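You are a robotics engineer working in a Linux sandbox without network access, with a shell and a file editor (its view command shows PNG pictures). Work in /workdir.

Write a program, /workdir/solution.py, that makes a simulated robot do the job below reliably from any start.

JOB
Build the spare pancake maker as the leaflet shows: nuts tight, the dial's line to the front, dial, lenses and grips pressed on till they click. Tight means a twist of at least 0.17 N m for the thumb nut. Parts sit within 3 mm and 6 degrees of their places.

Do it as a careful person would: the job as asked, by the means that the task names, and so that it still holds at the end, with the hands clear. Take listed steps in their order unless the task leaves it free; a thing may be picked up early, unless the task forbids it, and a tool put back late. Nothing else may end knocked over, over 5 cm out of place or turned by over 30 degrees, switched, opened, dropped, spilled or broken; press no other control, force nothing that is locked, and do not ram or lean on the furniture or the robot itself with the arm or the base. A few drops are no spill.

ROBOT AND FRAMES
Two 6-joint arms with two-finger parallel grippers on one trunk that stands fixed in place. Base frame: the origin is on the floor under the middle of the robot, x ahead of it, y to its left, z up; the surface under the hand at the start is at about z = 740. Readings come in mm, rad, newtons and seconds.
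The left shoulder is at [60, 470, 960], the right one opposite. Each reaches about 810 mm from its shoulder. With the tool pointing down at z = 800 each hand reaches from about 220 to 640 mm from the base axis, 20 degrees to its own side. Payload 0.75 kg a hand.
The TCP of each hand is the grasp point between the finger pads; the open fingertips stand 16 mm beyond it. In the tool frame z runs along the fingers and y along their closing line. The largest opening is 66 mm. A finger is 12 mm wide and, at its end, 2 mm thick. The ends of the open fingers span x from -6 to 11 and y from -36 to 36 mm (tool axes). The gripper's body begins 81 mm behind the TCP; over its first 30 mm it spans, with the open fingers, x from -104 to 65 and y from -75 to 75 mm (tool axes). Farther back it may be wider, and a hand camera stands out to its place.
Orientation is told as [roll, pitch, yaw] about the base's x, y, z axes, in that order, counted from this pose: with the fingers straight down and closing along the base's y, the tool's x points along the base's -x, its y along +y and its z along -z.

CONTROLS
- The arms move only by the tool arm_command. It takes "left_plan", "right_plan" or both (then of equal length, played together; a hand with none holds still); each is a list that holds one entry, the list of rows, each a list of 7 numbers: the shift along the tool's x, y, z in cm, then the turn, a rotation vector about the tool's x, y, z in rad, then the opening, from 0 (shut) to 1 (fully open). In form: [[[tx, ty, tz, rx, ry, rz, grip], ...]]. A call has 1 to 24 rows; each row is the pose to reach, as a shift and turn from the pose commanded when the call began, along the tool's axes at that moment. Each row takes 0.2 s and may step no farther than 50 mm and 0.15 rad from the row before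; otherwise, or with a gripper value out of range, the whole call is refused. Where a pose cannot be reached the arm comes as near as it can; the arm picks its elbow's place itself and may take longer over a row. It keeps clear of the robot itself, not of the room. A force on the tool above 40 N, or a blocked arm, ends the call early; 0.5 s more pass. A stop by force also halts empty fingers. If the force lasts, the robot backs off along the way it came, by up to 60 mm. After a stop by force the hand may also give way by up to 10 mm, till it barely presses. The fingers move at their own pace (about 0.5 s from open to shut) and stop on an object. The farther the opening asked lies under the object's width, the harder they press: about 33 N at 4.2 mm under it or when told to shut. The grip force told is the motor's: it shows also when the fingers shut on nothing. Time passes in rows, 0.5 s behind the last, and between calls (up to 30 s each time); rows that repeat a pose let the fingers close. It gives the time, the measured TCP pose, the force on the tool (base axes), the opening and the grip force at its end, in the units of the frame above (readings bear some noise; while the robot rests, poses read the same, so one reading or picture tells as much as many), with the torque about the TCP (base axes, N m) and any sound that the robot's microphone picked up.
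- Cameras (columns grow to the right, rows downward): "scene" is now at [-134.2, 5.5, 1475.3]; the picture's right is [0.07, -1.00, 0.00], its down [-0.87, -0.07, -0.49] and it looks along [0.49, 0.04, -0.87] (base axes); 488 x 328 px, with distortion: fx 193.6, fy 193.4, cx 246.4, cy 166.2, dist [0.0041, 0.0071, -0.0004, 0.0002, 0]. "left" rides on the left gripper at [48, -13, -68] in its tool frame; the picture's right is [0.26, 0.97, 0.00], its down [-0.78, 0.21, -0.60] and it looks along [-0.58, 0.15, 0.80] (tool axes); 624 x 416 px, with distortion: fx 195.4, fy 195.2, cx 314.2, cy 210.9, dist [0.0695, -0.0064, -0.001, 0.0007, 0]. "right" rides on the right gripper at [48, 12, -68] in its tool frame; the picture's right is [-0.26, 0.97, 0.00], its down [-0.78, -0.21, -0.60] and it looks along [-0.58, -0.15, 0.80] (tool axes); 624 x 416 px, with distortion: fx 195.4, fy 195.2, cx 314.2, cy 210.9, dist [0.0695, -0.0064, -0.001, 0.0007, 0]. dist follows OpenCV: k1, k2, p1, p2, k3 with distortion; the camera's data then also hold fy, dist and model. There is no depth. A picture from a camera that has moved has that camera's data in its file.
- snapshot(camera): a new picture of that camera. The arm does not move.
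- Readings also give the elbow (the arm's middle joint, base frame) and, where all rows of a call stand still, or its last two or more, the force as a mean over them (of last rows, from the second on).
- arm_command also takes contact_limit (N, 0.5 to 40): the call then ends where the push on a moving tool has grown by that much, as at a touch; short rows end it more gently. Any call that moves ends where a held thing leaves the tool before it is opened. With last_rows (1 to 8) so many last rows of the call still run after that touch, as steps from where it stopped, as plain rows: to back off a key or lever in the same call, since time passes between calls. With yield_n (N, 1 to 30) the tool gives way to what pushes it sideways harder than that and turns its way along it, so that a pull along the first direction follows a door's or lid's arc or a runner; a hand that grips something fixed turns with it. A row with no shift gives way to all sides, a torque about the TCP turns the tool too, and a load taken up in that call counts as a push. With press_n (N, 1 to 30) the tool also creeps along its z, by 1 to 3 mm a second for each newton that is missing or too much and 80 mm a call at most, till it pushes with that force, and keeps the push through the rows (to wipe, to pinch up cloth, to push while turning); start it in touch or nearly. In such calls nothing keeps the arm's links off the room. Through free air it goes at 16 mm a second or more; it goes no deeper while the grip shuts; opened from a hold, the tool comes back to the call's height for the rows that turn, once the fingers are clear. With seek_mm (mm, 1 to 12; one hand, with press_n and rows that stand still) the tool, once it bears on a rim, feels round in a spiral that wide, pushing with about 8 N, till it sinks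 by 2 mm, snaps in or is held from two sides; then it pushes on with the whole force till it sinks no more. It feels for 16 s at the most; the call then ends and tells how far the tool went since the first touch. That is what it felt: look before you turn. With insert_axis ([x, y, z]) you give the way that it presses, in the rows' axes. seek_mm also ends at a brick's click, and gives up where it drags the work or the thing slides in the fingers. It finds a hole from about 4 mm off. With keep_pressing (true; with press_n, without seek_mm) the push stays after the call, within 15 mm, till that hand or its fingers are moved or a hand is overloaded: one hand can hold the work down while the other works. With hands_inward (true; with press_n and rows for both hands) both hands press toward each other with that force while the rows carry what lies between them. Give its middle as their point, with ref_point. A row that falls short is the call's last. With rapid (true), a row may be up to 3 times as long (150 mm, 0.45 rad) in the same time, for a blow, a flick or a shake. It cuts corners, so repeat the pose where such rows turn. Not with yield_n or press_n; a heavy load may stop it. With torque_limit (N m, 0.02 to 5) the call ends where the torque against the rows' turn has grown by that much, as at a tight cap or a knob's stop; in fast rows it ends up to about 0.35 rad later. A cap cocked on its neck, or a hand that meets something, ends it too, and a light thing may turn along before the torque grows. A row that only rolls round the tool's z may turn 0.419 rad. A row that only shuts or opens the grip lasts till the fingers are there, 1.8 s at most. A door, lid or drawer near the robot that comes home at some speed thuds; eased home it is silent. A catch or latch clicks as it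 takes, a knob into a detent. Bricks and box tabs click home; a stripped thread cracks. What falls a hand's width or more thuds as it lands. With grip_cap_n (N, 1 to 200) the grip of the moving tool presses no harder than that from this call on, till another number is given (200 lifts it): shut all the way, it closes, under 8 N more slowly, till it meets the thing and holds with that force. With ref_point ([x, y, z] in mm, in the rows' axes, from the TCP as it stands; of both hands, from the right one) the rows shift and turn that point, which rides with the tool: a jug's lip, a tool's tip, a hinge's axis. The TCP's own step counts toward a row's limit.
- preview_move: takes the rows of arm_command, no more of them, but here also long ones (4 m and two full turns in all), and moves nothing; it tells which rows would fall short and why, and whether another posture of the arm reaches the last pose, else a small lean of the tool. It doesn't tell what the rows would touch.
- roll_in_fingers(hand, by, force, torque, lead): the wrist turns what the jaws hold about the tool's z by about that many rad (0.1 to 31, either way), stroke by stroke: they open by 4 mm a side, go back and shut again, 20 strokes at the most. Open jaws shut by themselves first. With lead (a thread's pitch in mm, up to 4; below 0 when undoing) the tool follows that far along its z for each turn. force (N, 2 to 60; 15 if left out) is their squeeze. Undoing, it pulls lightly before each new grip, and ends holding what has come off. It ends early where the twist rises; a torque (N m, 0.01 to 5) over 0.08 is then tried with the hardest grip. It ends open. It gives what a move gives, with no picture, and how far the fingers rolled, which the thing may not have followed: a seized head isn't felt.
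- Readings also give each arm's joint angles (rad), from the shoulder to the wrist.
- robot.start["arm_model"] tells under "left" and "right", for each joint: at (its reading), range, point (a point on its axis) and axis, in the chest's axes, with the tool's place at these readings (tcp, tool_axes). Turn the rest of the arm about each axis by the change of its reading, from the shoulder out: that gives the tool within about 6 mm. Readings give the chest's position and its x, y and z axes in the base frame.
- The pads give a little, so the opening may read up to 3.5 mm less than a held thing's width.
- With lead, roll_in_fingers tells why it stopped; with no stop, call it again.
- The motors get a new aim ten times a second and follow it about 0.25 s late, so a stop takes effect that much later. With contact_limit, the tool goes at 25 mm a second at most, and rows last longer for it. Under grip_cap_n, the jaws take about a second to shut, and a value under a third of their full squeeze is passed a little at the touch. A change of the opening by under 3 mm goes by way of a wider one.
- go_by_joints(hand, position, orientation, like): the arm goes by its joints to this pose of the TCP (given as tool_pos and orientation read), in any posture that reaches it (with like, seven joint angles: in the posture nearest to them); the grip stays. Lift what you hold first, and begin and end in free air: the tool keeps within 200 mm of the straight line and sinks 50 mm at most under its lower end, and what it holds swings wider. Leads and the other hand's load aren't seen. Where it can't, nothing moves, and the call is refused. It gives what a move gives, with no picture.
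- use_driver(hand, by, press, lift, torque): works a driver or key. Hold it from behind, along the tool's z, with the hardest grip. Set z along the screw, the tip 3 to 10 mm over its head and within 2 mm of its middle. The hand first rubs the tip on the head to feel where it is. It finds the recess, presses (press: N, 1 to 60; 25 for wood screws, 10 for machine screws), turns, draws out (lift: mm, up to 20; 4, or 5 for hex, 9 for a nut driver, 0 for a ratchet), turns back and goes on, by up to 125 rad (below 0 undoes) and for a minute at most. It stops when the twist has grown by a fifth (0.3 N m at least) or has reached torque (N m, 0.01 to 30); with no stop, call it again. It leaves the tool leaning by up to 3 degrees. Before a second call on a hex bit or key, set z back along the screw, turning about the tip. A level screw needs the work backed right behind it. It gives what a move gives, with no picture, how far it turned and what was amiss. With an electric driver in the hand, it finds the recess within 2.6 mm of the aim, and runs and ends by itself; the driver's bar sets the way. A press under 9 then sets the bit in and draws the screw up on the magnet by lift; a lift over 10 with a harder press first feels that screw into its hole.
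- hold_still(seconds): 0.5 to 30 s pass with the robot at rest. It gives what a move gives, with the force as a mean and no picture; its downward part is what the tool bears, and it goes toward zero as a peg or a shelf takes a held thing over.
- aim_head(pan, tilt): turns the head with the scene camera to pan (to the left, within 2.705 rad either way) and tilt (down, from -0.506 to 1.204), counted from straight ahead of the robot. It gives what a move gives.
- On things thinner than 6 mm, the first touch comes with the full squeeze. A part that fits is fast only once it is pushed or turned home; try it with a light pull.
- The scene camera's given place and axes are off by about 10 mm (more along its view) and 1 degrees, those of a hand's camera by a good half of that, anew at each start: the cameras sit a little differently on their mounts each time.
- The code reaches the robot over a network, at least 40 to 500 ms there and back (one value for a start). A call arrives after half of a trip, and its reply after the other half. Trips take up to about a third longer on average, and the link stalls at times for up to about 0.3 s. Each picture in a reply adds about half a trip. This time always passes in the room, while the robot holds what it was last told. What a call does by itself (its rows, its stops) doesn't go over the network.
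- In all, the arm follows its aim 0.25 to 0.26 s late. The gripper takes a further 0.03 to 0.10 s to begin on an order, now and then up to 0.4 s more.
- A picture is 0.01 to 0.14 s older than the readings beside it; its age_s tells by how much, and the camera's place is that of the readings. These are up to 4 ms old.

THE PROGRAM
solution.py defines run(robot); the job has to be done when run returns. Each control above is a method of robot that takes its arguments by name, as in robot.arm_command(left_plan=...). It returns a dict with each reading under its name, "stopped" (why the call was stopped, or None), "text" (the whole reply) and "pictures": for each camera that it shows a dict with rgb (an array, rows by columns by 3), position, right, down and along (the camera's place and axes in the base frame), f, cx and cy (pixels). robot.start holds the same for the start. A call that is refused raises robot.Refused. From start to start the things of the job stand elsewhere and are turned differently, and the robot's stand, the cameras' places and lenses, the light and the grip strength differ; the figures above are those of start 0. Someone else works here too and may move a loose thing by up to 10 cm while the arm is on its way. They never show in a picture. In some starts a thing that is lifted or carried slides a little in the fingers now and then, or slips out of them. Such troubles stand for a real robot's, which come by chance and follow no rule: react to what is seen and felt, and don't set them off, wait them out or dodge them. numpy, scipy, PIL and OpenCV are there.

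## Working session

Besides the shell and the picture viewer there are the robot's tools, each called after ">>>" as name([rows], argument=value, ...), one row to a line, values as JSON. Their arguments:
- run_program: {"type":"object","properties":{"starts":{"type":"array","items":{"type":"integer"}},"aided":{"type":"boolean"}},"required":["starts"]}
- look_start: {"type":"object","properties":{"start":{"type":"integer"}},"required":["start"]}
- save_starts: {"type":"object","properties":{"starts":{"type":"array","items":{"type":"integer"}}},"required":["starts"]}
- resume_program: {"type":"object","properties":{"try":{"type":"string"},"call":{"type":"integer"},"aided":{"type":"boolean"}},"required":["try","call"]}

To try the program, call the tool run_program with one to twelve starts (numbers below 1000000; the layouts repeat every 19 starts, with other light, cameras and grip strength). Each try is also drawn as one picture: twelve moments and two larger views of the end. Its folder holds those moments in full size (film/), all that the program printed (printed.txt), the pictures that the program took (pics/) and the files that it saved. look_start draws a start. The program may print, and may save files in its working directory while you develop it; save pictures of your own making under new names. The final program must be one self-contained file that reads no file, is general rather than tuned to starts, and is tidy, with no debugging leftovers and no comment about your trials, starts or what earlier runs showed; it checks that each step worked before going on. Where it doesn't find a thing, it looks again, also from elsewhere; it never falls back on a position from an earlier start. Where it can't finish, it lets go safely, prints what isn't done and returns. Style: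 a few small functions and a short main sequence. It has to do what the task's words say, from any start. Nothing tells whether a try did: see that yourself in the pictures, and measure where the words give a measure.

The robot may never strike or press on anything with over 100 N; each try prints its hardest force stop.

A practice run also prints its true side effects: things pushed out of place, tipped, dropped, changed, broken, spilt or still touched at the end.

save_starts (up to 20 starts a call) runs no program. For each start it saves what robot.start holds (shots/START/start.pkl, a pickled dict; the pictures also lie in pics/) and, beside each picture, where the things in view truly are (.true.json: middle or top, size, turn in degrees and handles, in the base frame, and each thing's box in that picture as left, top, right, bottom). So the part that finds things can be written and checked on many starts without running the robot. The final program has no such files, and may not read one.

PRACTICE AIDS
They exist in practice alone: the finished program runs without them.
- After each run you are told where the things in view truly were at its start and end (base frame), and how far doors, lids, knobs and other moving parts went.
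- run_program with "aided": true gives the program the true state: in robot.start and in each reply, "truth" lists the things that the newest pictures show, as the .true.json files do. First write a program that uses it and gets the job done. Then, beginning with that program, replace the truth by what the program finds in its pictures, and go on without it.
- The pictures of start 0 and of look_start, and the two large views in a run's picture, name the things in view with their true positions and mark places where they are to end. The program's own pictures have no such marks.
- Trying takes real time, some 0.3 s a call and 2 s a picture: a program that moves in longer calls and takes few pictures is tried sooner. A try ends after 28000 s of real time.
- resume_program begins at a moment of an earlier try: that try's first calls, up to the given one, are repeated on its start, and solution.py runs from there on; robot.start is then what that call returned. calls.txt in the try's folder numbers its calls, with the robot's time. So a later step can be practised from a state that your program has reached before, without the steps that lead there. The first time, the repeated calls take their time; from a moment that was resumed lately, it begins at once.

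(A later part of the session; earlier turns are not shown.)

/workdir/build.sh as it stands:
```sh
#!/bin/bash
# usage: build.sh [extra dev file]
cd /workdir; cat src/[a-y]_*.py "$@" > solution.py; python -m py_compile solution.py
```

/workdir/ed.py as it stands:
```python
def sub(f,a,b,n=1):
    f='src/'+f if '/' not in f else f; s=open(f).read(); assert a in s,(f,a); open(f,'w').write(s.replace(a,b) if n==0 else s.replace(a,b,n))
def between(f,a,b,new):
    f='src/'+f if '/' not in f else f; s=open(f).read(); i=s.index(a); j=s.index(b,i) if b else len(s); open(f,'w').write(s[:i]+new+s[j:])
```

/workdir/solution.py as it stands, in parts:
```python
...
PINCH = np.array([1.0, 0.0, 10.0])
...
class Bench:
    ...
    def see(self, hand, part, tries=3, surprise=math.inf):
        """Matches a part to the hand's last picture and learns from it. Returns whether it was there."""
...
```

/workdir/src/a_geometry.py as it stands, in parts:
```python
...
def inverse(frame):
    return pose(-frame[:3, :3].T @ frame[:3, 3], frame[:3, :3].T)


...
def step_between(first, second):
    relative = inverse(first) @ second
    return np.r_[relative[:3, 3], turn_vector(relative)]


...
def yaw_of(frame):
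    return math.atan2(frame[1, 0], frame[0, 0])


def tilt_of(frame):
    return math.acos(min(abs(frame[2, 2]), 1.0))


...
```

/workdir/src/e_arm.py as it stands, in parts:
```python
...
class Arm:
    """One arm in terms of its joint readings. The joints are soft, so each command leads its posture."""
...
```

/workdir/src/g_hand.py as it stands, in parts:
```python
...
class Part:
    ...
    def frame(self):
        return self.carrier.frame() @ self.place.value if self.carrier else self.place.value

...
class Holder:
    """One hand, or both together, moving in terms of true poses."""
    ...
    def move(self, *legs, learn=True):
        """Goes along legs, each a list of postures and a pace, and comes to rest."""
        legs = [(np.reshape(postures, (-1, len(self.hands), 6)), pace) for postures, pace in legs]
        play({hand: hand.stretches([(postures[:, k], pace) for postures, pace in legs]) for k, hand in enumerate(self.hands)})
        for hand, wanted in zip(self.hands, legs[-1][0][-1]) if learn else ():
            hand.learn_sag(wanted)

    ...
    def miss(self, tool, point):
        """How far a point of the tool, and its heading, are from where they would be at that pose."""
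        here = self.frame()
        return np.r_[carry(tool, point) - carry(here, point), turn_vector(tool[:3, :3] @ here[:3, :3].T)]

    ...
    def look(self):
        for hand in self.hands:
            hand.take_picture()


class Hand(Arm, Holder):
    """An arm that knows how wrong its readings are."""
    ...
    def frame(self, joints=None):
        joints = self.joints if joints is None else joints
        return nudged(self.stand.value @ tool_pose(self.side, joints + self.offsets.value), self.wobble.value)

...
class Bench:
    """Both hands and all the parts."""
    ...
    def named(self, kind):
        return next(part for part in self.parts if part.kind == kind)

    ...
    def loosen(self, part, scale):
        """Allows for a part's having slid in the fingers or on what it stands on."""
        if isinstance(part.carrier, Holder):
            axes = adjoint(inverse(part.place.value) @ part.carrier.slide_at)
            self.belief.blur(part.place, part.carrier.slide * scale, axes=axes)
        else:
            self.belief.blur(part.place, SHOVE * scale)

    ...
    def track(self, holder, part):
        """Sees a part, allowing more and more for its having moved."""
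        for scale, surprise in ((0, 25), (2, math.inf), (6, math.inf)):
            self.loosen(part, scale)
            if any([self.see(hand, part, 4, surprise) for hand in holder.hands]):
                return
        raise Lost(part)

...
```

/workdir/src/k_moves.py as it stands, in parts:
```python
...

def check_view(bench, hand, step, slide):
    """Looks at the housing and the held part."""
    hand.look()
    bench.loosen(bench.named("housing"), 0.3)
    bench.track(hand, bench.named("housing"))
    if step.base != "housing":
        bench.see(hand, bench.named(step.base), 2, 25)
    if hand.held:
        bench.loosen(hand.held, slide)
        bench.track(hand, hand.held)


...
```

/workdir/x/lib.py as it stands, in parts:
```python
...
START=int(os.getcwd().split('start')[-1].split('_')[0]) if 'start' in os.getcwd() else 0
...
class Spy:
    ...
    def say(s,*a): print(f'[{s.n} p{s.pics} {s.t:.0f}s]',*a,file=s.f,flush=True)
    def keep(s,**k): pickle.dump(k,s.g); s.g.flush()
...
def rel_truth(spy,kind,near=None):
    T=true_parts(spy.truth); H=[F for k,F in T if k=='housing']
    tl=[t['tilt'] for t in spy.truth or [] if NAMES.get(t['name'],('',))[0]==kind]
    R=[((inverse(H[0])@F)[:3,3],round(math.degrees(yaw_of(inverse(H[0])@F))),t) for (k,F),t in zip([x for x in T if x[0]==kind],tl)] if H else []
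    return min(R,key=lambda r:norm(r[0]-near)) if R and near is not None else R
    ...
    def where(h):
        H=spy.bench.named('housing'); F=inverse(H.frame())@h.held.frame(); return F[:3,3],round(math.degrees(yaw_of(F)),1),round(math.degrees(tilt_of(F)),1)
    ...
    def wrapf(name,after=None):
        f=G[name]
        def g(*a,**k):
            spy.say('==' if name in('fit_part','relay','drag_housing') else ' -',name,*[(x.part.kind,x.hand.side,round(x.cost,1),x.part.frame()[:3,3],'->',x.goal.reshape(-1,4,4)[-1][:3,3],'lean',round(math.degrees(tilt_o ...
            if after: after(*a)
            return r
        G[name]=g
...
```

```bash
cd /workdir && cat src/m_*.py x/lib.py x/e6.py x/e7.py; cat ed.py show.py
```

```text
# ---------------------------------------------------------------- the job

LOOKOUTS = [(375, 90, 1140, -0.26, 0.2), (490, 330, 1050, -0.26, 0.17), (330, 150, 1010, -0.26, 0.1),
            (330, 380, 1000, -0.1, 0.1), (450, 270, 960, -1.9, 0), (430, 250, 960, 1.3, 0)]
MORE_LOOKOUTS = [(450, 100, 980, -0.26, 0.2), (560, 400, 980, 0.3, 0.2), (400, 80, 940, -1.5, 0), (420, 480, 960, 1.3, 0),
                 (540, 250, 950, -1.3, 0), (280, 60, 930, -0.3, 0), (400, 300, 930, -2.7, 0)]


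def look_round(bench, hand, lookouts):
    """Scans the table from each lookout, which is (x, y, z, yaw, lean) for the left hand, and yields what it saw."""
    side = np.sign(SHOULDERS[hand.side][1])
    for x, y, z, yaw, lean in lookouts:
        hand.grip = 1.0
        travel(bench, hand, hand_pose(hand.side, (x, side * y, z), side * yaw) @ pose(rotation=about_y(-lean)))
        hand.look()
        bench.see_fingers(hand)
        yield scan(bench, hand)


def survey(bench):
    """Finds the parts and the table's outline, and learns how wrong the arms' readings are."""
    for hand in bench.hands:
        hand.jump(hand.posture(parking(hand)))
    bare = np.vstack([sight.bare_table() for hand in bench.hands for sight in look_round(bench, hand, LOOKOUTS)])
    bench.table_edges = ConvexHull(np.vstack([bare[bare[:, 0] < 600], surfaces(bench.parts)])[:, :2]).equations
    for part in bench.parts:
        bench.loosen(part, 1.5 * (part.carrier is None))


def search(bench, near):
    """Looks for the missing parts, first with the hand that is nearer to a place."""
    hands = sorted(bench.hands, key=lambda hand: norm(SHOULDERS[hand.side] - near))
    for lookouts, hand in itertools.product((LOOKOUTS, MORE_LOOKOUTS), hands):
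        if not missing(bench) or any(not missing(bench) for _ in look_round(bench, hand, lookouts)):
            return
    raise Trouble("not found: " + ", ".join(missing(bench)))


def clear_and_drag(bench, steps, plan, blockers):
    """Clears the way and drags a big part along it."""
    site = plan.goal[-1] if plan.part.kind == "housing" else bench.named("housing").frame()
    way = np.vstack([disc[:2] + [polar(disc[2] * share, degrees) for degrees in range(0, 360, 15) for share in (0.4, 1)]
                     for disc in covered(plan.part.kind, plan.goal).reshape(-1, 3)])
    for part in blockers:
        step = [step for step in LEAFLET if step.kind == part.kind][::-1][bench.loose(part.kind)[::-1].index(part)]
        relay(bench, relay_plan(bench, part, seat_costs(bench, step, site).min(2), way))
    drag(bench, plan)


def better_site(bench, steps):
    """A plan for moving the housing if that is needed now. The hot plate will cover the wall that it is moved by."""
    housing = bench.named("housing")

    def needs(site):
        if steps[0].kind == "plate":
            return site_costs(bench, steps, site[None])[0] / 2
        return seat_costs(bench, steps[0], site).min()
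    if bench.loose("plate") and needs(housing.frame()) > 2.6:
        plan, blockers = drag_plan(bench, housing, lambda sites: site_costs(bench, steps, sites))
        if needs(housing.frame()) > needs(plan.goal[-1]) + 1.2:
            return plan, blockers


def advance(bench, steps):
    """Does what the first of the steps needs next. Returns whether that step is done."""
    step, site, move = steps[0], bench.named("housing").frame(), better_site(bench, steps)
    parts = bench.loose(step.kind)
    if move:
        clear_and_drag(bench, steps, *move)
        return False
    if step.kind == "plate":
        plans = pair_plans(bench, parts[0], step, site)
    else:
        plans = [min((direct_plan(bench, part, step, site) for part in parts), key=lambda plan: plan.cost)]
    if max(plan.cost for plan in plans) < HARD:
        fit_part(bench, plans, step)
        return True
    if step.kind == "plate":
        clear_and_drag(bench, steps, *drag_plan(bench, parts[0], lambda ends: 2 * pair_costs(ends)))
    else:
        onward = seat_costs(bench, step, site).min(2)
        relay(bench, min((relay_plan(bench, part, onward) for part in parts), key=lambda plan: plan.cost))
    return False


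def recover(bench, trouble):
    """Frees the hands and finds what was lost."""
    lost = [trouble.part] if isinstance(trouble, Lost) else []
    for hand in bench.hands:
        part = hand.held
        if part and (part.kind == "housing" or hand.opening < HOLDS[part.kind].width - 5):
            bench.hand_over(part, None, part.frame(), (5, 5, 1, 0.01, 0.01, 0.1))
            let_go(hand, HOLDS[part.kind].width)
            lost.append(part)
        elif part:
            hand.rise(40)
            put_down(bench, hand, spot_for_held(bench, hand))
            lost = []
    for part in set(lost):
        near = part.frame()[:3, 3]
        if part.kind == "housing":
            bench.loosen(part, 15)
        else:
            bench.forget(part)
        search(bench, near)


def to_do(bench):
    return [step for step in LEAFLET if not any(part.seat is step.seat for part in bench.parts)]


def run(robot):
    bench, setbacks = Bench(robot), 0
    survey(bench)
    steps = to_do(bench)
    while steps and setbacks < 12:
        try:
            search(bench, UP)
            if advance(bench, steps):
                steps, setbacks = steps[1:], 0
            setbacks += 1
        except Trouble as trouble:
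            print(trouble)
            setbacks += 3
            recover(bench, trouble)
    for hand in bench.hands:
        park(hand)
    print("Not done: " + ", ".join(step.kind for step in steps) if steps else "The pancake maker is built.")

import pickle, time, os, traceback, zlib
np.set_printoptions(suppress=True,linewidth=200,precision=1)
START=int(os.getcwd().split('start')[-1].split('_')[0]) if 'start' in os.getcwd() else 0
NAMES={'pancake maker housing':('housing',(0,32)),'thermostat':('thermostat',(0,-3.5)),'heat fuse':('fuse',(0,0)),'control cover':('cover',(0,0)),'heat shield':('shield',(0,0)),'insulator':('insulator',(0,0)),'heating element':('element',(0,12.5)),'hot plate':('plate',(0,0)),'heat dial':('dial',(0,0)),'red lens':('red lens',(0,0)),'green lens':('green lens',(0,0)),'thumb nut':('nut',(0,0)),'handle grip':('grip',(0,0))}
def true_parts(truths):
    out=[]
    for t in truths or []:
        if t['name'] in NAMES:
            k,off=NAMES[t['name']]; F=upright(*t['centre'][:2],t['foot_top_z'][0],np.radians(t['yaw']))@upright(*off,0)
            if not any(k==a and norm(F[:3,3]-b[:3,3])<3 for a,b in out): out.append((k,F))
    return out
class Spy:
    def __init__(s,robot): s.r=robot; s.start=robot.start; s.Refused=robot.Refused; s.n=0; s.pics=0; s.truth=robot.start.get('truth'); s.t=0; s.log=[]; s.f=open('trace.txt','w'); s.g=open('log.pkl','wb'); s.t0=time.time()
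    def say(s,*a): print(f'[{s.n} p{s.pics} {s.t:.0f}s]',*a,file=s.f,flush=True)
    def keep(s,**k): pickle.dump(k,s.g); s.g.flush()
    def __getattr__(s,name):
        def call(**k):
            r=getattr(s.r,name)(**k); s.n+=1; s.t=r.get('t',s.t)
            if name=='snapshot': s.pics+=1; s.truth=r.get('truth'); s.pic=r['pictures'][k['camera']]
            odd=[l for l in r['text'].split('\n') if not l.startswith(('left_','right_','t:','chest','head','left joints','right joints'))]
            if odd and name!='snapshot': s.say('  <',name,odd,r['stopped'])
            return r
        return call
def rel_truth(spy,kind,near=None):
    T=true_parts(spy.truth); H=[F for k,F in T if k=='housing']
    tl=[t['tilt'] for t in spy.truth or [] if NAMES.get(t['name'],('',))[0]==kind]
    R=[((inverse(H[0])@F)[:3,3],round(math.degrees(yaw_of(inverse(H[0])@F))),t) for (k,F),t in zip([x for x in T if x[0]==kind],tl)] if H else []
    return min(R,key=lambda r:norm(r[0]-near)) if R and near is not None else R
def instrument(spy):
    global fit
    fit0=fit; last=[None]
    def fit2(view,solids,expected,spread,*a,**k):
        f=fit0(view,solids,expected,spread,*a,**k); last[0]=(expected,spread,f); return f
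    fit=fit2
    see=Bench.see
    def see2(b,hand,part,*a,**k):
        others=[(o.kind,inverse(hand.camera())@o.frame()) for o in b.parts if o is not part and norm(o.frame()[:2,3]-part.frame()[:2,3])<200]
        ok=see(b,hand,part,*a,**k); e,s,f=last[0]; d=step_between(e,f.frame)
        if b.table_edges is not None: spy.say('  see',part.kind,'ok' if ok else 'NO',f'q={f.quality:.2f} n={f.edges} chi={d@np.linalg.solve(s,d):.0f}',d[:3],np.degrees(d[3:]))
        spy.keep(tag='see',pic=spy.pics,h=hand.side,kind=part.kind,frame=f.frame,pred=e,spread=s,q=f.quality,ok=ok,mount=hand.mount.value,opening=hand.opening,others=others,held=part is hand.held,cam=hand.camera(),on=type(part.carrier).__name__)
        return ok
    Bench.see=see2
    look=Hand.look
    def look2(h):
        look(h); spy.keep(tag='pic',pic=spy.pics,h=h.side,data=dict(spy.pic,rgb=cv2.imencode('.png',spy.pic['rgb'])[1]),truth=spy.truth,joints=h.joints,opening=h.opening)
    Hand.look=look2
    move=Arm.move
    def move2(a,*legs,**k):
        q=a.joints.copy(); bias=a.bias.copy(); move(a,*legs,**k)
        spy.keep(tag='move',h=a.side,q=q,goal=legs[-1][0][-1],after=a.joints.copy(),bias=bias,n=spy.n,learn=k.get('learn',True),held=a.held and a.held.kind,aim=a.aim)
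    Arm.move=move2
    settle=Hand.settle
    def settle2(h,tool,point=PINCH,*r,**k):
        m=h.miss(tool,point); n0=spy.n; settle(h,tool,point,*r,**k); n=h.miss(tool,point); spy.say('    settle',spy.n-n0,m[:3],'->',n[:3],np.degrees(n[3:]),'bias',h.bias*1000)
    Hand.settle=settle2
    tap=Hand.tap
    def tap2(h,tool,point,depth):
        tap(h,tool,point,depth); spy.say('    TAP',h.miss(tool,point)[:3])
    Hand.tap=tap2
    press=Arm.press
    def press2(h,force,point):
        a=carry(h.frame(),point); press(h,force,point); spy.say('    press',force,carry(h.frame(),point)-a,'h',where(h),h.opening)
    Arm.press=press2
    def where(h):
        H=spy.bench.named('housing'); F=inverse(H.frame())@h.held.frame(); return F[:3,3],round(math.degrees(yaw_of(F)),1),round(math.degrees(tilt_of(F)),1)
    G=globals()
    def wrapf(name,after=None):
        f=G[name]
        def g(*a,**k):
            spy.say('==' if name in('fit_part','relay','drag_housing') else ' -',name,*[(x.part.kind,x.hand.side,round(x.cost,1),x.part.frame()[:3,3],'->',x.goal.reshape(-1,4,4)[-1][:3,3],'lean',round(math.degrees(tilt_of(x.grasp)))) for x in a if isinstance(x,Plan) and name in('fit_part','relay','drag_housing')]); r=f(*a,**k)
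            if after: after(*a)
            return r
        G[name]=g
    def fitted(b,plan,step):
        p=plan.part.place.value; t=rel_truth(spy,plan.part.kind,step.seat[:3,3]); d=step_between(step.seat,p)
        spy.say('FINAL',step.kind,d[:3],np.degrees(d[3:]),'truth',t,f'wall {time.time()-spy.t0:.0f} cpu {time.process_time():.0f}')
    def viewed(b,h,step,*a):
        if h.held: w=where(h); spy.say('   at',*w,'truth',rel_truth(spy,step.kind,w[0]))
    wrapf('fit_part',fitted); wrapf('relay'); wrapf('drag_housing',lambda b,p:spy.say('housing',p.part.frame()[:3,3],math.degrees(yaw_of(p.part.frame())),p.goal[-1][:3,3],math.degrees(yaw_of(p.goal[0])),math.degrees(yaw_of(p.goal[-1]))))
    wrapf('grasp',lambda b,p:spy.say('   opening',p.hand.opening)); wrapf('pick',lambda b,p:spy.say('   in hand',step_between(inverse(p.grasp),p.part.place.value)*(1,1,1,57,57,57),p.hand.opening)); wrapf('put_down'); wrapf('lower'); wrapf('let_go'); wrapf('check_view',viewed); wrapf('park')
    init=Bench.__init__
    def init2(b,robot): init(b,robot); spy.bench=b
    Bench.__init__=init2
    adv=advance
    def adv2(b,steps):
        save_state(spy,b); spy.say('#### CALL',spy.n,'step',LEAFLET.index(steps[0]),steps[0].kind); return adv(b,steps)
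    G['advance']=adv2
    rec=recover
    def rec2(b,t):
        spy.say('!!!! TROUBLE',t,[f.name for f in traceback.extract_tb(t.__traceback__) if not f.name.endswith('2') and f.name!='g']); return rec(b,t)
    G['recover']=rec2
    ado=adopt
    def ado2(b,s,k,F):
        n=len(b.parts); ado(b,s,k,F)
        if len(b.parts)>n: spy.say('found',k,b.parts[n].frame()[:3,3],round(math.degrees(yaw_of(b.parts[n].frame()))))
    G['adopt']=ado2
def save_state(spy,b):
    E=b.belief.estimates; ix=lambda e:[i for i,x in enumerate(E) if x is e][0]
    car=lambda c:None if c is None else ('h',b.hands.index(c)) if isinstance(c,Hand) else ('p',b.parts.index(c))
    H=[{k:(('E',ix(v)) if isinstance(v,Estimate) else v) for k,v in vars(h).items() if k not in('robot','belief','view','held')} for h in b.hands]
    P=[(p.kind,ix(p.place),car(p.carrier),{k:v for k,v in vars(p).items() if k not in('kind','place','carrier')}) for p in b.parts]
    pickle.dump(dict(cov=b.belief.covariance,E=[(e.value,e.slots) for e in E],H=H,P=P,edges=b.table_edges,n=spy.n,pics=spy.pics),open(f'ck{spy.n}.pkl','wb'))
def load_state(b,path):
    S=pickle.load(open(path,'rb')); b.belief.covariance=S['cov']; E=b.belief.estimates=[Estimate(*e) for e in S['E']]; b.table_edges=S['edges']
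    for h,d in zip(b.hands,S['H']):
        for k,v in d.items(): setattr(h,k,E[v[1]] if isinstance(v,tuple) and v[0]=='E' else v)
    b.parts=[Part(k,E[i]) for k,i,c,d in S['P']]
    for p,(k,i,c,d) in zip(b.parts,S['P']):
        p.carrier=None if c is None else b.hands[c[1]] if c[0]=='h' else b.parts[c[1]]; vars(p).update(d)
    return S
main=run
FIRST=0
def to_do(bench):
    for p in bench.parts:
        if p.seat is not None: p.seat=min([s.seat for s in LEAFLET if s.kind==p.kind],key=lambda s:norm(s[:3,3]-p.seat[:3,3]))
    return [step for step in LEAFLET[FIRST:] if not any(part.seat is step.seat for part in bench.parts)]
def run(robot):
    spy=Spy(robot); instrument(spy); G=globals(); spy.keep(tag='start',start=read_first(RESUME[0]) if RESUME else robot.start)
    if RESUME:
        if 'pictures' not in robot.start or 'left' not in robot.start['pictures'] or 'right' not in robot.start['pictures']:
            spy.start=read_first(RESUME[0])
        def sv(b): S=load_state(b,f'/workdir/runs/{RESUME[0]}/ck{RESUME[1]}.pkl'); spy.n,spy.pics=S['n'],S['pics']
        G['survey']=sv
    try: tweak(spy,G); main(spy)
    except Exception as e: spy.say(traceback.format_exc()); print('CRASH',repr(e)[:200])
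    spy.say('END',f'wall {time.time()-spy.t0:.0f} cpu {time.process_time():.0f}')
def read_first(run): return pickle.load(open(f'/workdir/runs/{run}/log.pkl','rb'))['start']
RESUME=None
def tweak(spy,G): pass
def tweak(spy,G):
    rec=G['recover']; n=[0]
    def rec3(b,t):
        n[0]+=1
        if n[0]>2: raise SystemError('too many troubles')
        rec(b,t)
    G['recover']=rec3
def tweak(spy,G):
    rec=G['recover']; n=[0]
    def rec3(b,t):
        n[0]+=1
        if n[0]>3: raise SystemError('too many troubles')
        rec(b,t)
    G['recover']=rec3
    G['FIRST']=6
def sub(f,a,b,n=1):
    f='src/'+f if '/' not in f else f; s=open(f).read(); assert a in s,(f,a); open(f,'w').write(s.replace(a,b) if n==0 else s.replace(a,b,n))
def between(f,a,b,new):
    f='src/'+f if '/' not in f else f; s=open(f).read(); i=s.index(a); j=s.index(b,i) if b else len(s); open(f,'w').write(s[:i]+new+s[j:])
from dev import *
def read(f):
    L=[]; g=open(f,'rb')
    try:
        while True:
            e=pickle.load(g); L+= e if isinstance(e,list) else [e]
    except (EOFError,pickle.UnpicklingError): pass
    return L
def logs(run): return read(glob.glob(f'runs/{run.replace(":","_start")}/log.pkl')[0] if ':' in run else glob.glob(f'runs/{run}*/log.pkl')[0])
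def picture(e):
    d=e['data']; return d if d['rgb'].ndim==3 else dict(d,rgb=cv2.imdecode(d['rgb'],1))
def panel(L,pic,kinds=None,s=3,size=(130,110),on=None,marks=True):
    data=picture([e for e in L if e['tag']=='pic' and e['pic']==pic][0]); S=list({(e['kind'],e.get('held')):e for e in L if e['tag']=='see' and e['pic']==pic}.values())
    v=View(data)
    if S: v.hidden=finger_mask(v,S[0]['mount'],S[0]['opening'])
    im=cv2.resize(data['rgb'],None,fx=s,fy=s,interpolation=cv2.INTER_CUBIC); c=None
    for e in S:
        if kinds and e['kind'] not in kinds: continue
        o=Outline(v,MODELS[e['kind']],e['frame'],[(MODELS[k],F) for k,F in e['others']])
        if not len(o.points): continue
        px=o.pixels(e['frame']); off,cl=o.match(e['frame'],1.5)
        if e['kind']!='housing': c=(px.min(0)+px.max(0))/2
        for p,d,k in zip(px,off,cl):
            if marks: cv2.circle(im,tuple(np.rint(((p+0.5)*s-0.5)*16).astype(int)),14,(0,255,0) if k>0.2 and abs(d)<0.6 else (255,0,255),-1,cv2.LINE_AA,4)
    if c is None: c=np.array([314,230.])
    if size[0]>600: c=np.array([312,208.])
    im=cv2.getRectSubPix(im,(int(size[0]*s),int(size[1]*s)),(float(round(c[0]*s)),float(round(c[1]*s))))[::-1,::-1].copy()
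    cv2.putText(im,str(pic),(3,14),0,0.5,(255,255,0)); return im
if __name__=='__main__':
    L=logs(sys.argv[1]); size=tuple(map(int,os.environ.get('SZ','130,110').split(',')))
    save('v/a.png',grid([panel(L,abs(int(p)),marks=int(p)>0,size=size,s=float(os.environ.get('S',3))) for p in sys.argv[2:]],int(os.environ.get('N',4))))
```

```bash
cd /workdir && python - <<'E'
from ed import *
sub('k_moves.py','''def check_view(bench, hand, step, slide):
    """Looks at the housing and the held part."""
    hand.look()
    bench.loosen(bench.named("housing"), 0.3)
    bench.track(hand, bench.named("housing"))
    if step.base != "housing":
        bench.see(hand, bench.named(step.base), 2, 25)
    if hand.held:
        bench.loosen(hand.held, slide)
        bench.track(hand, hand.held)
''','''def check_view(bench, holder, step, slide):
    """Looks at the housing and the held part."""
    holder.look()
    bench.loosen(bench.named("housing"), 0.3)
    bench.track(holder, bench.named("housing"))
    if step.base != "housing":
        bench.see(holder.hands[0], bench.named(step.base), 2, 25)
    if holder.held:
        bench.loosen(holder.held, slide)
        bench.track(holder, holder.held)
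''')
L='x/lib.py'
sub(L,"held=part is hand.held","held=isinstance(part.carrier,Holder)")
sub(L,"look=Hand.look\n","look=Hand.take_picture\n"); sub(L,"Hand.look=look2","Hand.take_picture=look2")
between(L,"    move=Arm.move","    press=Arm.press",'''    move=Holder.move
    def move2(a,*legs,**k):
        old=[(h.joints.copy(),h.bias.copy()) for h in a.hands]; move(a,*legs,**k)
        for h,(q,bias),goal in zip(a.hands,old,np.reshape(legs[-1][0],(-1,len(a.hands),6))[-1]):
            spy.keep(tag='move',h=h.side,q=q,goal=goal,after=h.joints.copy(),bias=bias,n=spy.n,learn=k.get('learn',True),held=a.held and a.held.kind,aim=h.aim,pair=len(a.hands)>1)
    Holder.move=move2
    settle=Holder.settle
    def settle2(h,tool,point=PINCH,*r,**k):
        m=h.miss(tool,point); n0=spy.n; settle(h,tool,point,*r,**k); n=h.miss(tool,point); spy.say('    settle',spy.n-n0,m[:3],'->',n[:3],np.degrees(n[3:]),'bias',*[x.bias*1000 for x in h.hands])
    Holder.settle=settle2
    tap=Holder.tap
    def tap2(h,tool,point,depth):
        tap(h,tool,point,depth); spy.say('    TAP',h.miss(tool,point)[:3])
    Holder.tap=tap2
''')
between(L,"    def wrapf(","    init=Bench.__init__",'''    def wrapf(name,after=None):
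        f=G[name]
        def g(*a,**k):
            big=name in('fit_part','relay','drag')
            spy.say('==' if big else ' -',name,*[(x.part.kind,x.hand.side,round(float(x.cost),1),x.part.frame()[:3,3],'->',x.goal.reshape(-1,4,4)[-1][:3,3],'lean',round(math.degrees(tilt_of(x.grasp)))) for y in a for x in (y if isinstance(y,list) else [y]) if isinstance(x,Plan) and big]); r=f(*a,**k)
            if after: after(*a)
            return r
        G[name]=g
    def fitted(b,plans,step):
        plan=plans[0]; p=plan.part.place.value; t=rel_truth(spy,plan.part.kind,step.seat[:3,3]); d=step_between(step.seat,p)
        spy.say('FINAL',step.kind,d[:3],np.degrees(d[3:]),'truth',t,f'wall {time.time()-spy.t0:.0f} cpu {time.process_time():.0f}')
    def viewed(b,h,step,*a):
        if h.held: w=where(h); spy.say('   at',*w,'truth',rel_truth(spy,step.kind,w[0]))
    def picked(b,*P):
        for p in P: spy.say('   in hand',step_between(inverse(p.grasp),inverse(p.hand.frame())@p.part.frame())*(1,1,1,57,57,57),p.hand.opening)
    wrapf('fit_part',fitted); wrapf('relay'); wrapf('drag',lambda b,p:spy.say('dragged',p.part.frame()[:3,3],math.degrees(yaw_of(p.part.frame())),p.goal[-1][:3,3],math.degrees(yaw_of(p.goal[0])),math.degrees(yaw_of(p.goal[-1]))))
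    wrapf('grasp',lambda b,p:spy.say('   opening',p.hand.opening)); wrapf('pick',picked); wrapf('put_down'); wrapf('lower'); wrapf('let_go'); wrapf('check_view',viewed); wrapf('park')
''')
sub(L,"not in('robot','belief','view','held')","not in('robot','belief','view','held','hands')")
sub(L,"print(f'[{s.n} p{s.pics} {s.t:.0f}s]',*a,file=s.f,flush=True)","print(re.sub(' +',' ',' '.join(map(str,[f'[{s.n} p{s.pics} {s.t:.0f}s]',*a])).replace('np.float64','').replace('array','')),file=s.f,flush=True)")
sub(L,"import pickle, time","import re, pickle, time")
E
cat > tr.sh <<'E'
#!/bin/bash
# usage: tr.sh RUN [START] : short trace
for d in runs/$1_start${2:-*}; do echo "--- $d"; grep -E "FINAL|TROUBLE|== |dragged|END|Error|  < |\] < " $d/trace.txt | cut -c1-${W:-200}; done
E
chmod +x tr.sh; ./build.sh x/lib.py x/e7.py && echo ok; cat t20.py; grep -n "#### CALL" runs/019_start*/trace.txt | head -60
```

```text
ok
from dev import *
import dev,time
class R:
    def __init__(s,n): s.start=load(n)
EDGE=[235,205,240,238,245,255,258,250,235,278,205,275,245,243,250,280,295,298,205]
ims=[]
for n in (range(19) if len(sys.argv)<2 else map(int,sys.argv[1:])):
    b=Bench(R(n))
    for k,F in true_parts(truth(n)):
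        b.add(k,F,[1]*6)
        if k=='element': b.add('rest',shifted(F,-20*UP),[1]*6)
    if len(b.loose('grip'))<2: b.add('grip',upright(330,-300),[1]*6)
    b.table_edges=ConvexHull(np.vstack([[(x,y) for x in (EDGE[n],600) for y in (-520,560)],surfaces(b.parts)[:,:2]])).equations
    H=b.named('housing'); out=[]; t=time.time()
    im=np.full((200,400,3),255,np.uint8); P=lambda p:np.c_[(600-p[:,1])/3,(780-p[:,0])/3].astype(int)
    def paint(parts,c):
        q=P(surfaces(parts)); im[q[:,1].clip(0,199),q[:,0].clip(0,399)]=c
    paint(b.parts,(200,200,200))
    def relay(b,r): r.part.place.value=r.goal; out.append(f'R{r.part.kind[:2]}{min(r.cost,99):.0f}'+'^'*int(r.goal[2,3]>750)); paint([r.part],(0,0,255))
    def drag(b,p):
        F=p.part.frame(); G=p.goal[-1]; out.append(f'[{p.part.kind[:2].upper()} {p.hand.side[0]} {G[0,3]:.0f},{G[1,3]:.0f},{math.degrees(yaw_of(F)):.0f}>{math.degrees(yaw_of(G)):.0f} c{p.cost:.0f}]'); p.part.place.value=G; paint([p.part],(255,160,160) if p.part is H else (120,200,120))
    def fit_part(b,plans,st):
        p=plans[0]; out.append(st.kind[:2]+'/'.join(f'{q.cost:.0f}' for q in plans)); p.part.seat=st.seat; p.part.carrier=H; p.part.place.value=p.goal
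    dev.relay,dev.drag,dev.fit_part=relay,drag,fit_part
    steps=[s for s in LEAFLET if b.loose(s.kind)]; k=0
    try:
      while steps:
        if advance(b,steps): steps,k=steps[1:],0
        k+=1
        if k>5: out.append('STUCK'); break
    except Trouble as e: out.append(str(e))
    print(n,' '.join(out),f'{time.time()-t:.0f}s',flush=True)
    cv2.line(im,(0,(780-EDGE[n])//3),(466,(780-EDGE[n])//3),(0,0,0)); cv2.putText(im,str(n),(5,20),0,0.7,(0,0,0),2); ims.append(im)
save(f'v/plan{sys.argv[1]}.png',grid(ims,4))
runs/019_start0/trace.txt:19:[30 p12 78s] #### CALL 30 step 6 shield
runs/019_start0/trace.txt:41:[39 p16 97s] #### CALL 39 step 6 shield
runs/019_start0/trace.txt:71:[81 p24 178s] #### CALL 81 step 6 shield
runs/019_start0/trace.txt:101:[113 p30 227s] #### CALL 113 step 7 insulator
runs/019_start0/trace.txt:146:[150 p38 283s] #### CALL 150 step 8 insulator
runs/019_start0/trace.txt:176:[178 p44 326s] #### CALL 178 step 9 insulator
runs/019_start0/trace.txt:206:[205 p50 368s] #### CALL 205 step 10 element
runs/019_start0/trace.txt:238:[234 p56 414s] #### CALL 234 step 11 plate
runs/019_start0/trace.txt:273:    save_state(spy,b); spy.say('#### CALL',spy.n,'step',LEAFLET.index(steps[0]),steps[0].kind); return adv(b,steps)
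runs/019_start10/trace.txt:19:[30 p12 90s] #### CALL 30 step 6 shield
runs/019_start10/trace.txt:86:[90 p23 208s] #### CALL 90 step 7 insulator
runs/019_start10/trace.txt:152:[167 p41 368s] #### CALL 167 step 7 insulator
runs/019_start10/trace.txt:197:[210 p49 452s] #### CALL 210 step 8 insulator
runs/019_start10/trace.txt:228:[236 p55 505s] #### CALL 236 step 9 insulator
runs/019_start10/trace.txt:246:[257 p59 550s] #### CALL 257 step 9 insulator
runs/019_start10/trace.txt:276:[281 p65 598s] #### CALL 281 step 10 element
runs/019_start10/trace.txt:308:[307 p71 650s] #### CALL 307 step 11 plate
runs/019_start10/trace.txt:338:    save_state(spy,b); spy.say('#### CALL',spy.n,'step',LEAFLET.index(steps[0]),steps[0].kind); return adv(b,steps)
runs/019_start3/trace.txt:19:[30 p12 83s] #### CALL 30 step 6 shield
runs/019_start3/trace.txt:50:[59 p18 130s] #### CALL 59 step 7 insulator
runs/019_start3/trace.txt:96:[101 p30 202s] #### CALL 101 step 7 insulator
runs/019_start3/trace.txt:126:[123 p37 240s] #### CALL 123 step 7 insulator
runs/019_start3/trace.txt:139:[144 p40 276s] #### CALL 144 step 7 insulator
runs/019_start3/trace.txt:171:[172 p46 322s] #### CALL 172 step 8 insulator
runs/019_start3/trace.txt:244:[199 p56 388s] #### CALL 199 step 8 insulator
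runs/019_start3/trace.txt:275:[224 p62 429s] #### CALL 224 step 9 insulator
runs/019_start3/trace.txt:381:    save_state(spy,b); spy.say('#### CALL',spy.n,'step',LEAFLET.index(steps[0]),steps[0].kind); return adv(b,steps)
runs/019_start7/trace.txt:40:[38 p15 104s] #### CALL 38 step 6 shield
runs/019_start7/trace.txt:49:    save_state(spy,b); spy.say('#### CALL',spy.n,'step',LEAFLET.index(steps[0]),steps[0].kind); return adv(b,steps)
```

```bash
cd /workdir && cat > x/r.py <<'E'
RESUME=('019_start0',234)
E
./build.sh x/lib.py x/e7.py x/r.py; tail -3 runs/019_start0/calls.txt; sed -n 230,236p runs/019_start0/calls.txt
```

```text
259 469.1 s arm_command
260 471.1 s arm_command
261 471.1 s snapshot
230 409.0 s arm_command
231 410.0 s arm_command
232 411.6 s arm_command
233 413.6 s arm_command
234 413.7 s snapshot
235 415.9 s arm_command
236 419.7 s arm_command
```

>>> resume_program(try="019_start0", call=234, aided=true)

```text
start 0: the program ran to its end; ended at 592 s after 91 calls; force stops 0; side effects: pm plate is still touched; picture: runs/020_start0/film.png
truly, at the start (base frame, mm): pancake maker housing middle [508.0, -20.0, 769.0], turned -80.0 degrees; thermostat middle [377.0, 190.0, 760.0], turned -145.0 degrees; heat fuse middle [557.0, 317.0, 748.0], turned -18.0 degrees; control cover middle [313.0, 360.0, 758.0], turned 109.0 degrees; heat shield middle [543.0, 201.0, 752.0], turned -102.0 degrees; insulator middle [464.0, -252.0, 753.0], turned 27.0 degrees; insulator middle [383.0, -213.0, 753.0], turned 105.0 degrees; insulator middle [309.0, -55.0, 753.0], turned 167.0 degrees; heating element middle [467.0, 440.0, 764.0], turned -107.0 degrees; hot plate middle [634.0, -365.0, 755.0], turned 96.0 degrees; heat dial middle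 [318.0, 266.0, 748.0], turned -73.0 degrees; red lens middle [422.0, 257.0, 748.0], turned -8.0 degrees; green lens middle [303.0, 167.0, 748.0], turned -110.0 degrees; thumb nut middle [322.0, 124.0, 747.0], turned 114.0 degrees; handle grip middle [404.0, -276.0, 757.0], turned -100.0 degrees; thumb nut middle [438.0, -196.0, 747.0], turned -64.0 degrees
truly, at the end (base frame, mm): pancake maker housing middle [345.0, 11.0, 769.0], turned 13.0 degrees; thermostat middle [377.0, 190.0, 760.0], turned -145.0 degrees; heat fuse middle [557.0, 317.0, 748.0], turned -18.0 degrees; control cover middle [313.0, 360.0, 758.0], turned 109.0 degrees; heat shield middle [338.0, 42.0, 762.0], turned -107.0 degrees; insulator middle [305.0, 11.0, 766.0], turned 5.0 degrees; insulator middle [381.0, 28.0, 766.0], turned 57.0 degrees; insulator middle [328.0, 85.0, 766.0], turned 65.0 degrees; heating element middle [339.0, 27.0, 775.0], turned 14.0 degrees; hot plate middle [457.0, -18.0, 805.0], turned 71.0 degrees; heat dial middle [318.0, 266.0, 748.0], turned -73.0 degrees; thumb nut middle [456.0, 194.0, 747.0], turned 113.0 degrees; handle grip middle [404.0, -276.0, 757.0], turned -100.0 degrees; thumb nut middle [438.0, -196.0, 747.0], turned -64.0 degrees; handle grip middle [280.0, -243.0, 757.0], turned -63.0 degrees; leaflet middle [767.0, 142.0, 873.0], turned -89.0 degrees
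an arm halted: stopped in row 9 (right hand): the held thing left the tool; the commanded pose is now the measured one
CRASH ValueError('<<run_path>.Pair object at 0x7f65a3fb2ba0> is not in list')
```

```bash
cd /workdir; cut -c1-260 runs/020_start0/trace.txt
```

```text
[234 p56 0s] #### CALL 234 step 11 plate
[234 p56 0s] == relay ('nut', 'left', 3.5, ([329.9, 129.2, 740.1]), '->', ([465., 200., 740.]), 'lean', 0)
[234 p56 0s] - pick
[234 p56 0s] - grasp
[237 p57 422s] see nut ok q=0.81 n=80 chi=6 [ 3.5 -2. 0.2] [-0. -0. 0.1]
[238 p57 424s] settle 1 [ 0.8 -1.4 -33.9] -> [0.5 0.6 0.7] [0. 0.2 0.1] bias [ 2. -0.5 -0.9 -0.3 0.2 0.2]
[239 p58 424s] see nut ok q=0.73 n=80 chi=0 [ 0.2 -0.1 -0.2] [ 0. 0. -1.2]
[239 p58 424s] settle 0 [ 0.6 0.5 -1.6] -> [ 0.6 0.5 -1.6] [ 0.1 0.2 -1.1] bias [ 2. -0.5 -0.9 -0.3 0.2 0.2]
[241 p58 428s] settle 1 [-0.4 -1.6 -0. ] -> [ 0.3 -0.6 -0.3] [-0. -0.3 -0.2] bias [ 1. -0.4 -1.2 -1.9 -2.4 3. ]
[242 p58 429s] opening 21.4
[244 p59 431s] see nut ok q=0.92 n=47 chi=1 [ 0.6 -0.5 -0.2] [0.3 0.3 0. ]
[244 p59 431s] in hand [ 0.6 -0.5 -0.6 0.5 0. -0. ] 21.4
[244 p59 431s] - put_down
[246 p60 436s] see nut ok q=0.94 n=47 chi=0 [ 0.2 -0.1 -0.3] [ 0. -0.2 0. ]
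[247 p60 437s] settle 1 [ -0.8 -2.4 -18.9] -> [-0.4 -0.2 -0.2] [ 0.2 -0.1 -0.3] bias [-1. -3.8 -1.2 1.7 -0.6 0.3]
[248 p60 439s] TAP [-0.7 0.2 -0.9]
[248 p60 439s] - let_go
[252 p61 443s] see nut ok q=0.72 n=80 chi=1 [-0.1 0.6 0.6] [ 0. -0. -0.]
[252 p61 443s] == drag ('housing', 'left', 9.8, ([348.4, -9.1, 739.8]), '->', ([343.1, 48.5, 740. ]), 'lean', 0)
[252 p61 443s] - grasp
[254 p62 447s] see housing ok q=0.76 n=453 chi=15 [ 2.2 -2.3 -0.6] [ 0. -0.1 0.1]
[256 p62 450s] settle 2 [ 1.4 0.8 -37.3] -> [-0.8 0.8 -0.6] [ 0.1 0.2 -0. ] bias [-0.8 -3.1 5. 1.3 -2.2 -1.1]
[257 p63 450s] see housing ok q=0.80 n=181 chi=3 [ 0.7 -0.1 0.1] [ 0.1 -0. 0. ]
[257 p63 450s] settle 0 [-0.4 0.9 -2.3] -> [-0.4 0.9 -2.3] [ 0.2 0.2 -0. ] bias [-0.8 -3.1 5. 1.3 -2.2 -1.1]
[259 p63 454s] settle 1 [ 1.2 -1.3 -0.9] -> [-0.7 -0.7 0.8] [-0. 0.4 0.1] bias [-0.8 -0.9 2.8 1.3 -3. 0.1]
[260 p63 456s] opening 4.6
[269 p63 471s] - let_go
[273 p64 475s] see housing ok q=0.74 n=272 chi=1 [ 6.2 -2.7 -0.8] [ 0. -0. 3.9]
[273 p64 475s] dragged [349.8 47.4 740. ] 13.624720205588138 [343.1 48.5 740. ] -3.4266246924412997 9.554317984834746
[273 p64 475s] #### CALL 273 step 11 plate
[273 p64 475s] == drag ('plate', 'right', 14.3, ([ 647.9, -354.8, 739.5]), '->', ([567.7, -26.9, 740. ]), 'lean', 14)
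[273 p64 475s] - grasp
[273 p64 475s] - park
[277 p65 488s] see plate ok q=0.59 n=254 chi=5 [-1.2 -1.2 0.5] [-0.1 0. -0.1]
[277 p65 488s] see plate ok q=0.59 n=253 chi=0 [-0.1 -0.3 -0.1] [ 0. -0.1 -0.1]
[278 p65 490s] settle 1 [ 3.3 -1.6 -30.1] -> [ 1.5 -1.2 -0.5] [ 0.2 -0.3 -0.4] bias [ 0.7 2.3 -2.7 3.2 -3.6 0.8]
[279 p66 490s] see plate ok q=0.62 n=170 chi=1 [-0.1 -0.1 0.3] [-0. -0.1 -0. ]
[279 p66 490s] settle 0 [ 1.5 -1.2 -2.4] -> [ 1.5 -1.2 -2.4] [ 0.2 -0.3 -0.4] bias [ 0.7 2.3 -2.7 3.2 -3.6 0.8]
[282 p66 495s] settle 2 [ 0.1 -1.9 2.9] -> [ 0.3 -0.4 0.8] [ 0.4 -0.5 0. ] bias [-0.8 -3.9 -2.7 1.3 -4.1 1.1]
[283 p66 497s] opening 11.3
[292 p66 522s] - let_go
[296 p67 526s] see plate ok q=0.61 n=270 chi=5 [-2.5 18.2 0.1] [-0. -0.1 9. ]
[296 p67 526s] dragged [550.6 -27.6 740. ] 94.91096933760673 [567.7 -26.9 740. ] 97.16589684286023 86.10704185354088
[296 p67 526s] #### CALL 296 step 11 plate
[296 p67 526s] == fit_part ('plate', 'left', 3.8, ([550.6, -27.6, 740. ]), '->', ([ 0., 0., 42.]), 'lean', 14) ('plate', 'right', 3.0, ([550.6, -27.6, 740. ]), '->', ([ 0., 0., 42.]), 'lean', 7)
[296 p67 526s] - pick
[296 p67 526s] - grasp
[296 p67 526s] - park
[300 p68 539s] see plate ok q=0.76 n=410 chi=7 [-0.2 -1.6 1.7] [-0.1 -0.1 0. ]
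[301 p68 541s] settle 1 [ 2.6 2.7 -29.4] -> [ 0.1 -1.3 0.4] [-0.2 -0.2 0.1] bias [ 0. -0.4 3.6 0.4 -3.1 -1.1]
[302 p69 541s] see plate ok q=0.76 n=409 chi=2 [-0.2 -0.4 0.3] [-0.1 -0. 0.1]
[302 p69 541s] settle 0 [ 0.3 -1.4 -1.5] -> [ 0.3 -1.4 -1.5] [-0.2 -0.3 0.1] bias [ 0. -0.4 3.6 0.4 -3.1 -1.1]
[306 p69 547s] settle 3 [-0.1 -2.6 -0. ] -> [-0.6 -0. 0.9] [ 0.3 -0. -0.1] bias [-1.2 -0.6 -0. -2.6 -3.8 -1.1]
[307 p69 549s] opening 11.3
[307 p69 549s] - grasp
[309 p70 553s] see plate ok q=0.69 n=295 chi=18 [-1.7 3.7 -0.4] [ 0.3 0.1 -0.3]
[310 p70 555s] settle 1 [ -0.8 -4. -31.6] -> [ 1.3 -0.2 1.5] [ 0.2 -0.3 0.1] bias [-1.7 -0.5 1.5 -0.8 -2.5 1.8]
[311 p71 555s] see plate ok q=0.66 n=280 chi=3 [-0.4 0.6 -0. ] [-0. -0. 0.]
[311 p71 555s] settle 0 [ 1.1 -0.5 -0.5] -> [ 1.1 -0.5 -0.5] [ 0.2 -0.4 0.1] bias [-1.7 -0.5 1.5 -0.8 -2.5 1.8]
[316 p71 563s] settle 4 [0.5 1. 0.1] -> [-0.8 -0.7 0.1] [-0.5 0.3 0.1] bias [-1.6 2.1 -2.6 0. 1.1 -0.8]
[317 p71 565s] opening 11.3
[320 p73 567s] see plate ok q=0.65 n=283 chi=7 [ 0.6 -1.6 0.1] [0.1 0.1 0.5]
[320 p73 567s] see plate ok q=0.63 n=213 chi=11 [-0.6 1.1 -0.1] [ 0. -0. -0.2]
[320 p73 567s] in hand [ 0.5 0.4 0.4 0.2 -0.2 0.1] 11.3
[320 p73 567s] in hand [-1. 0.3 -0.3 0.3 0.3 0.2] 11.3
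[320 p73 567s] - lower
[325 p73 592s] < arm_command ['stopped in row 9 (right hand): the held thing left the tool; the commanded pose is now the measured one'] stopped in row 9 (right hand): the held thing left the tool; the commanded pose is now the measured one
[325 p73 592s] !!!! TROUBLE an arm halted: stopped in row 9 (right hand): the held thing left the tool; the commanded pose is now the measured one ['run', 'advance', 'fit_part', 'lower', 'travel', 'move', 'play']
[325 p73 592s] Traceback (most recent call last):
 File "solution.py", line 1924, in run
 try: tweak(spy,G); main(spy)
 ~~~~^^^^^
 File "solution.py", line 1786, in run
 if advance(bench, steps):
 ~~~~~~~^^^^^^^^^^^^^^
 File "solution.py", line 1886, in adv2
 save_state(spy,b); spy.say('#### CALL',spy.n,'step',LEAFLET.index(steps[0]),steps[0].kind); return adv(b,steps)
 ~~~~~~~~~~^^^^^^^
 File "solution.py", line 1901, in save_state
 P=[(p.kind,ix(p.place),car(p.carrier),{k:v for k,v in vars(p).items() if k not in('kind','place','carrier')}) for p in b.parts]
 ~~~^^^^^^^^^^^
 File "solution.py", line 1899, in <lambda>
 car=lambda c:None if c is None else ('h',b.hands.index(c)) if isinstance(c,Hand) else ('p',b.parts.index(c))
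 ~~~~~~~~~~~~~^^^
ValueError: <<run_path>.Pair object at 0x7f65a3fb2ba0> is not in list

[325 p73 592s] END wall 391 cpu 14
```

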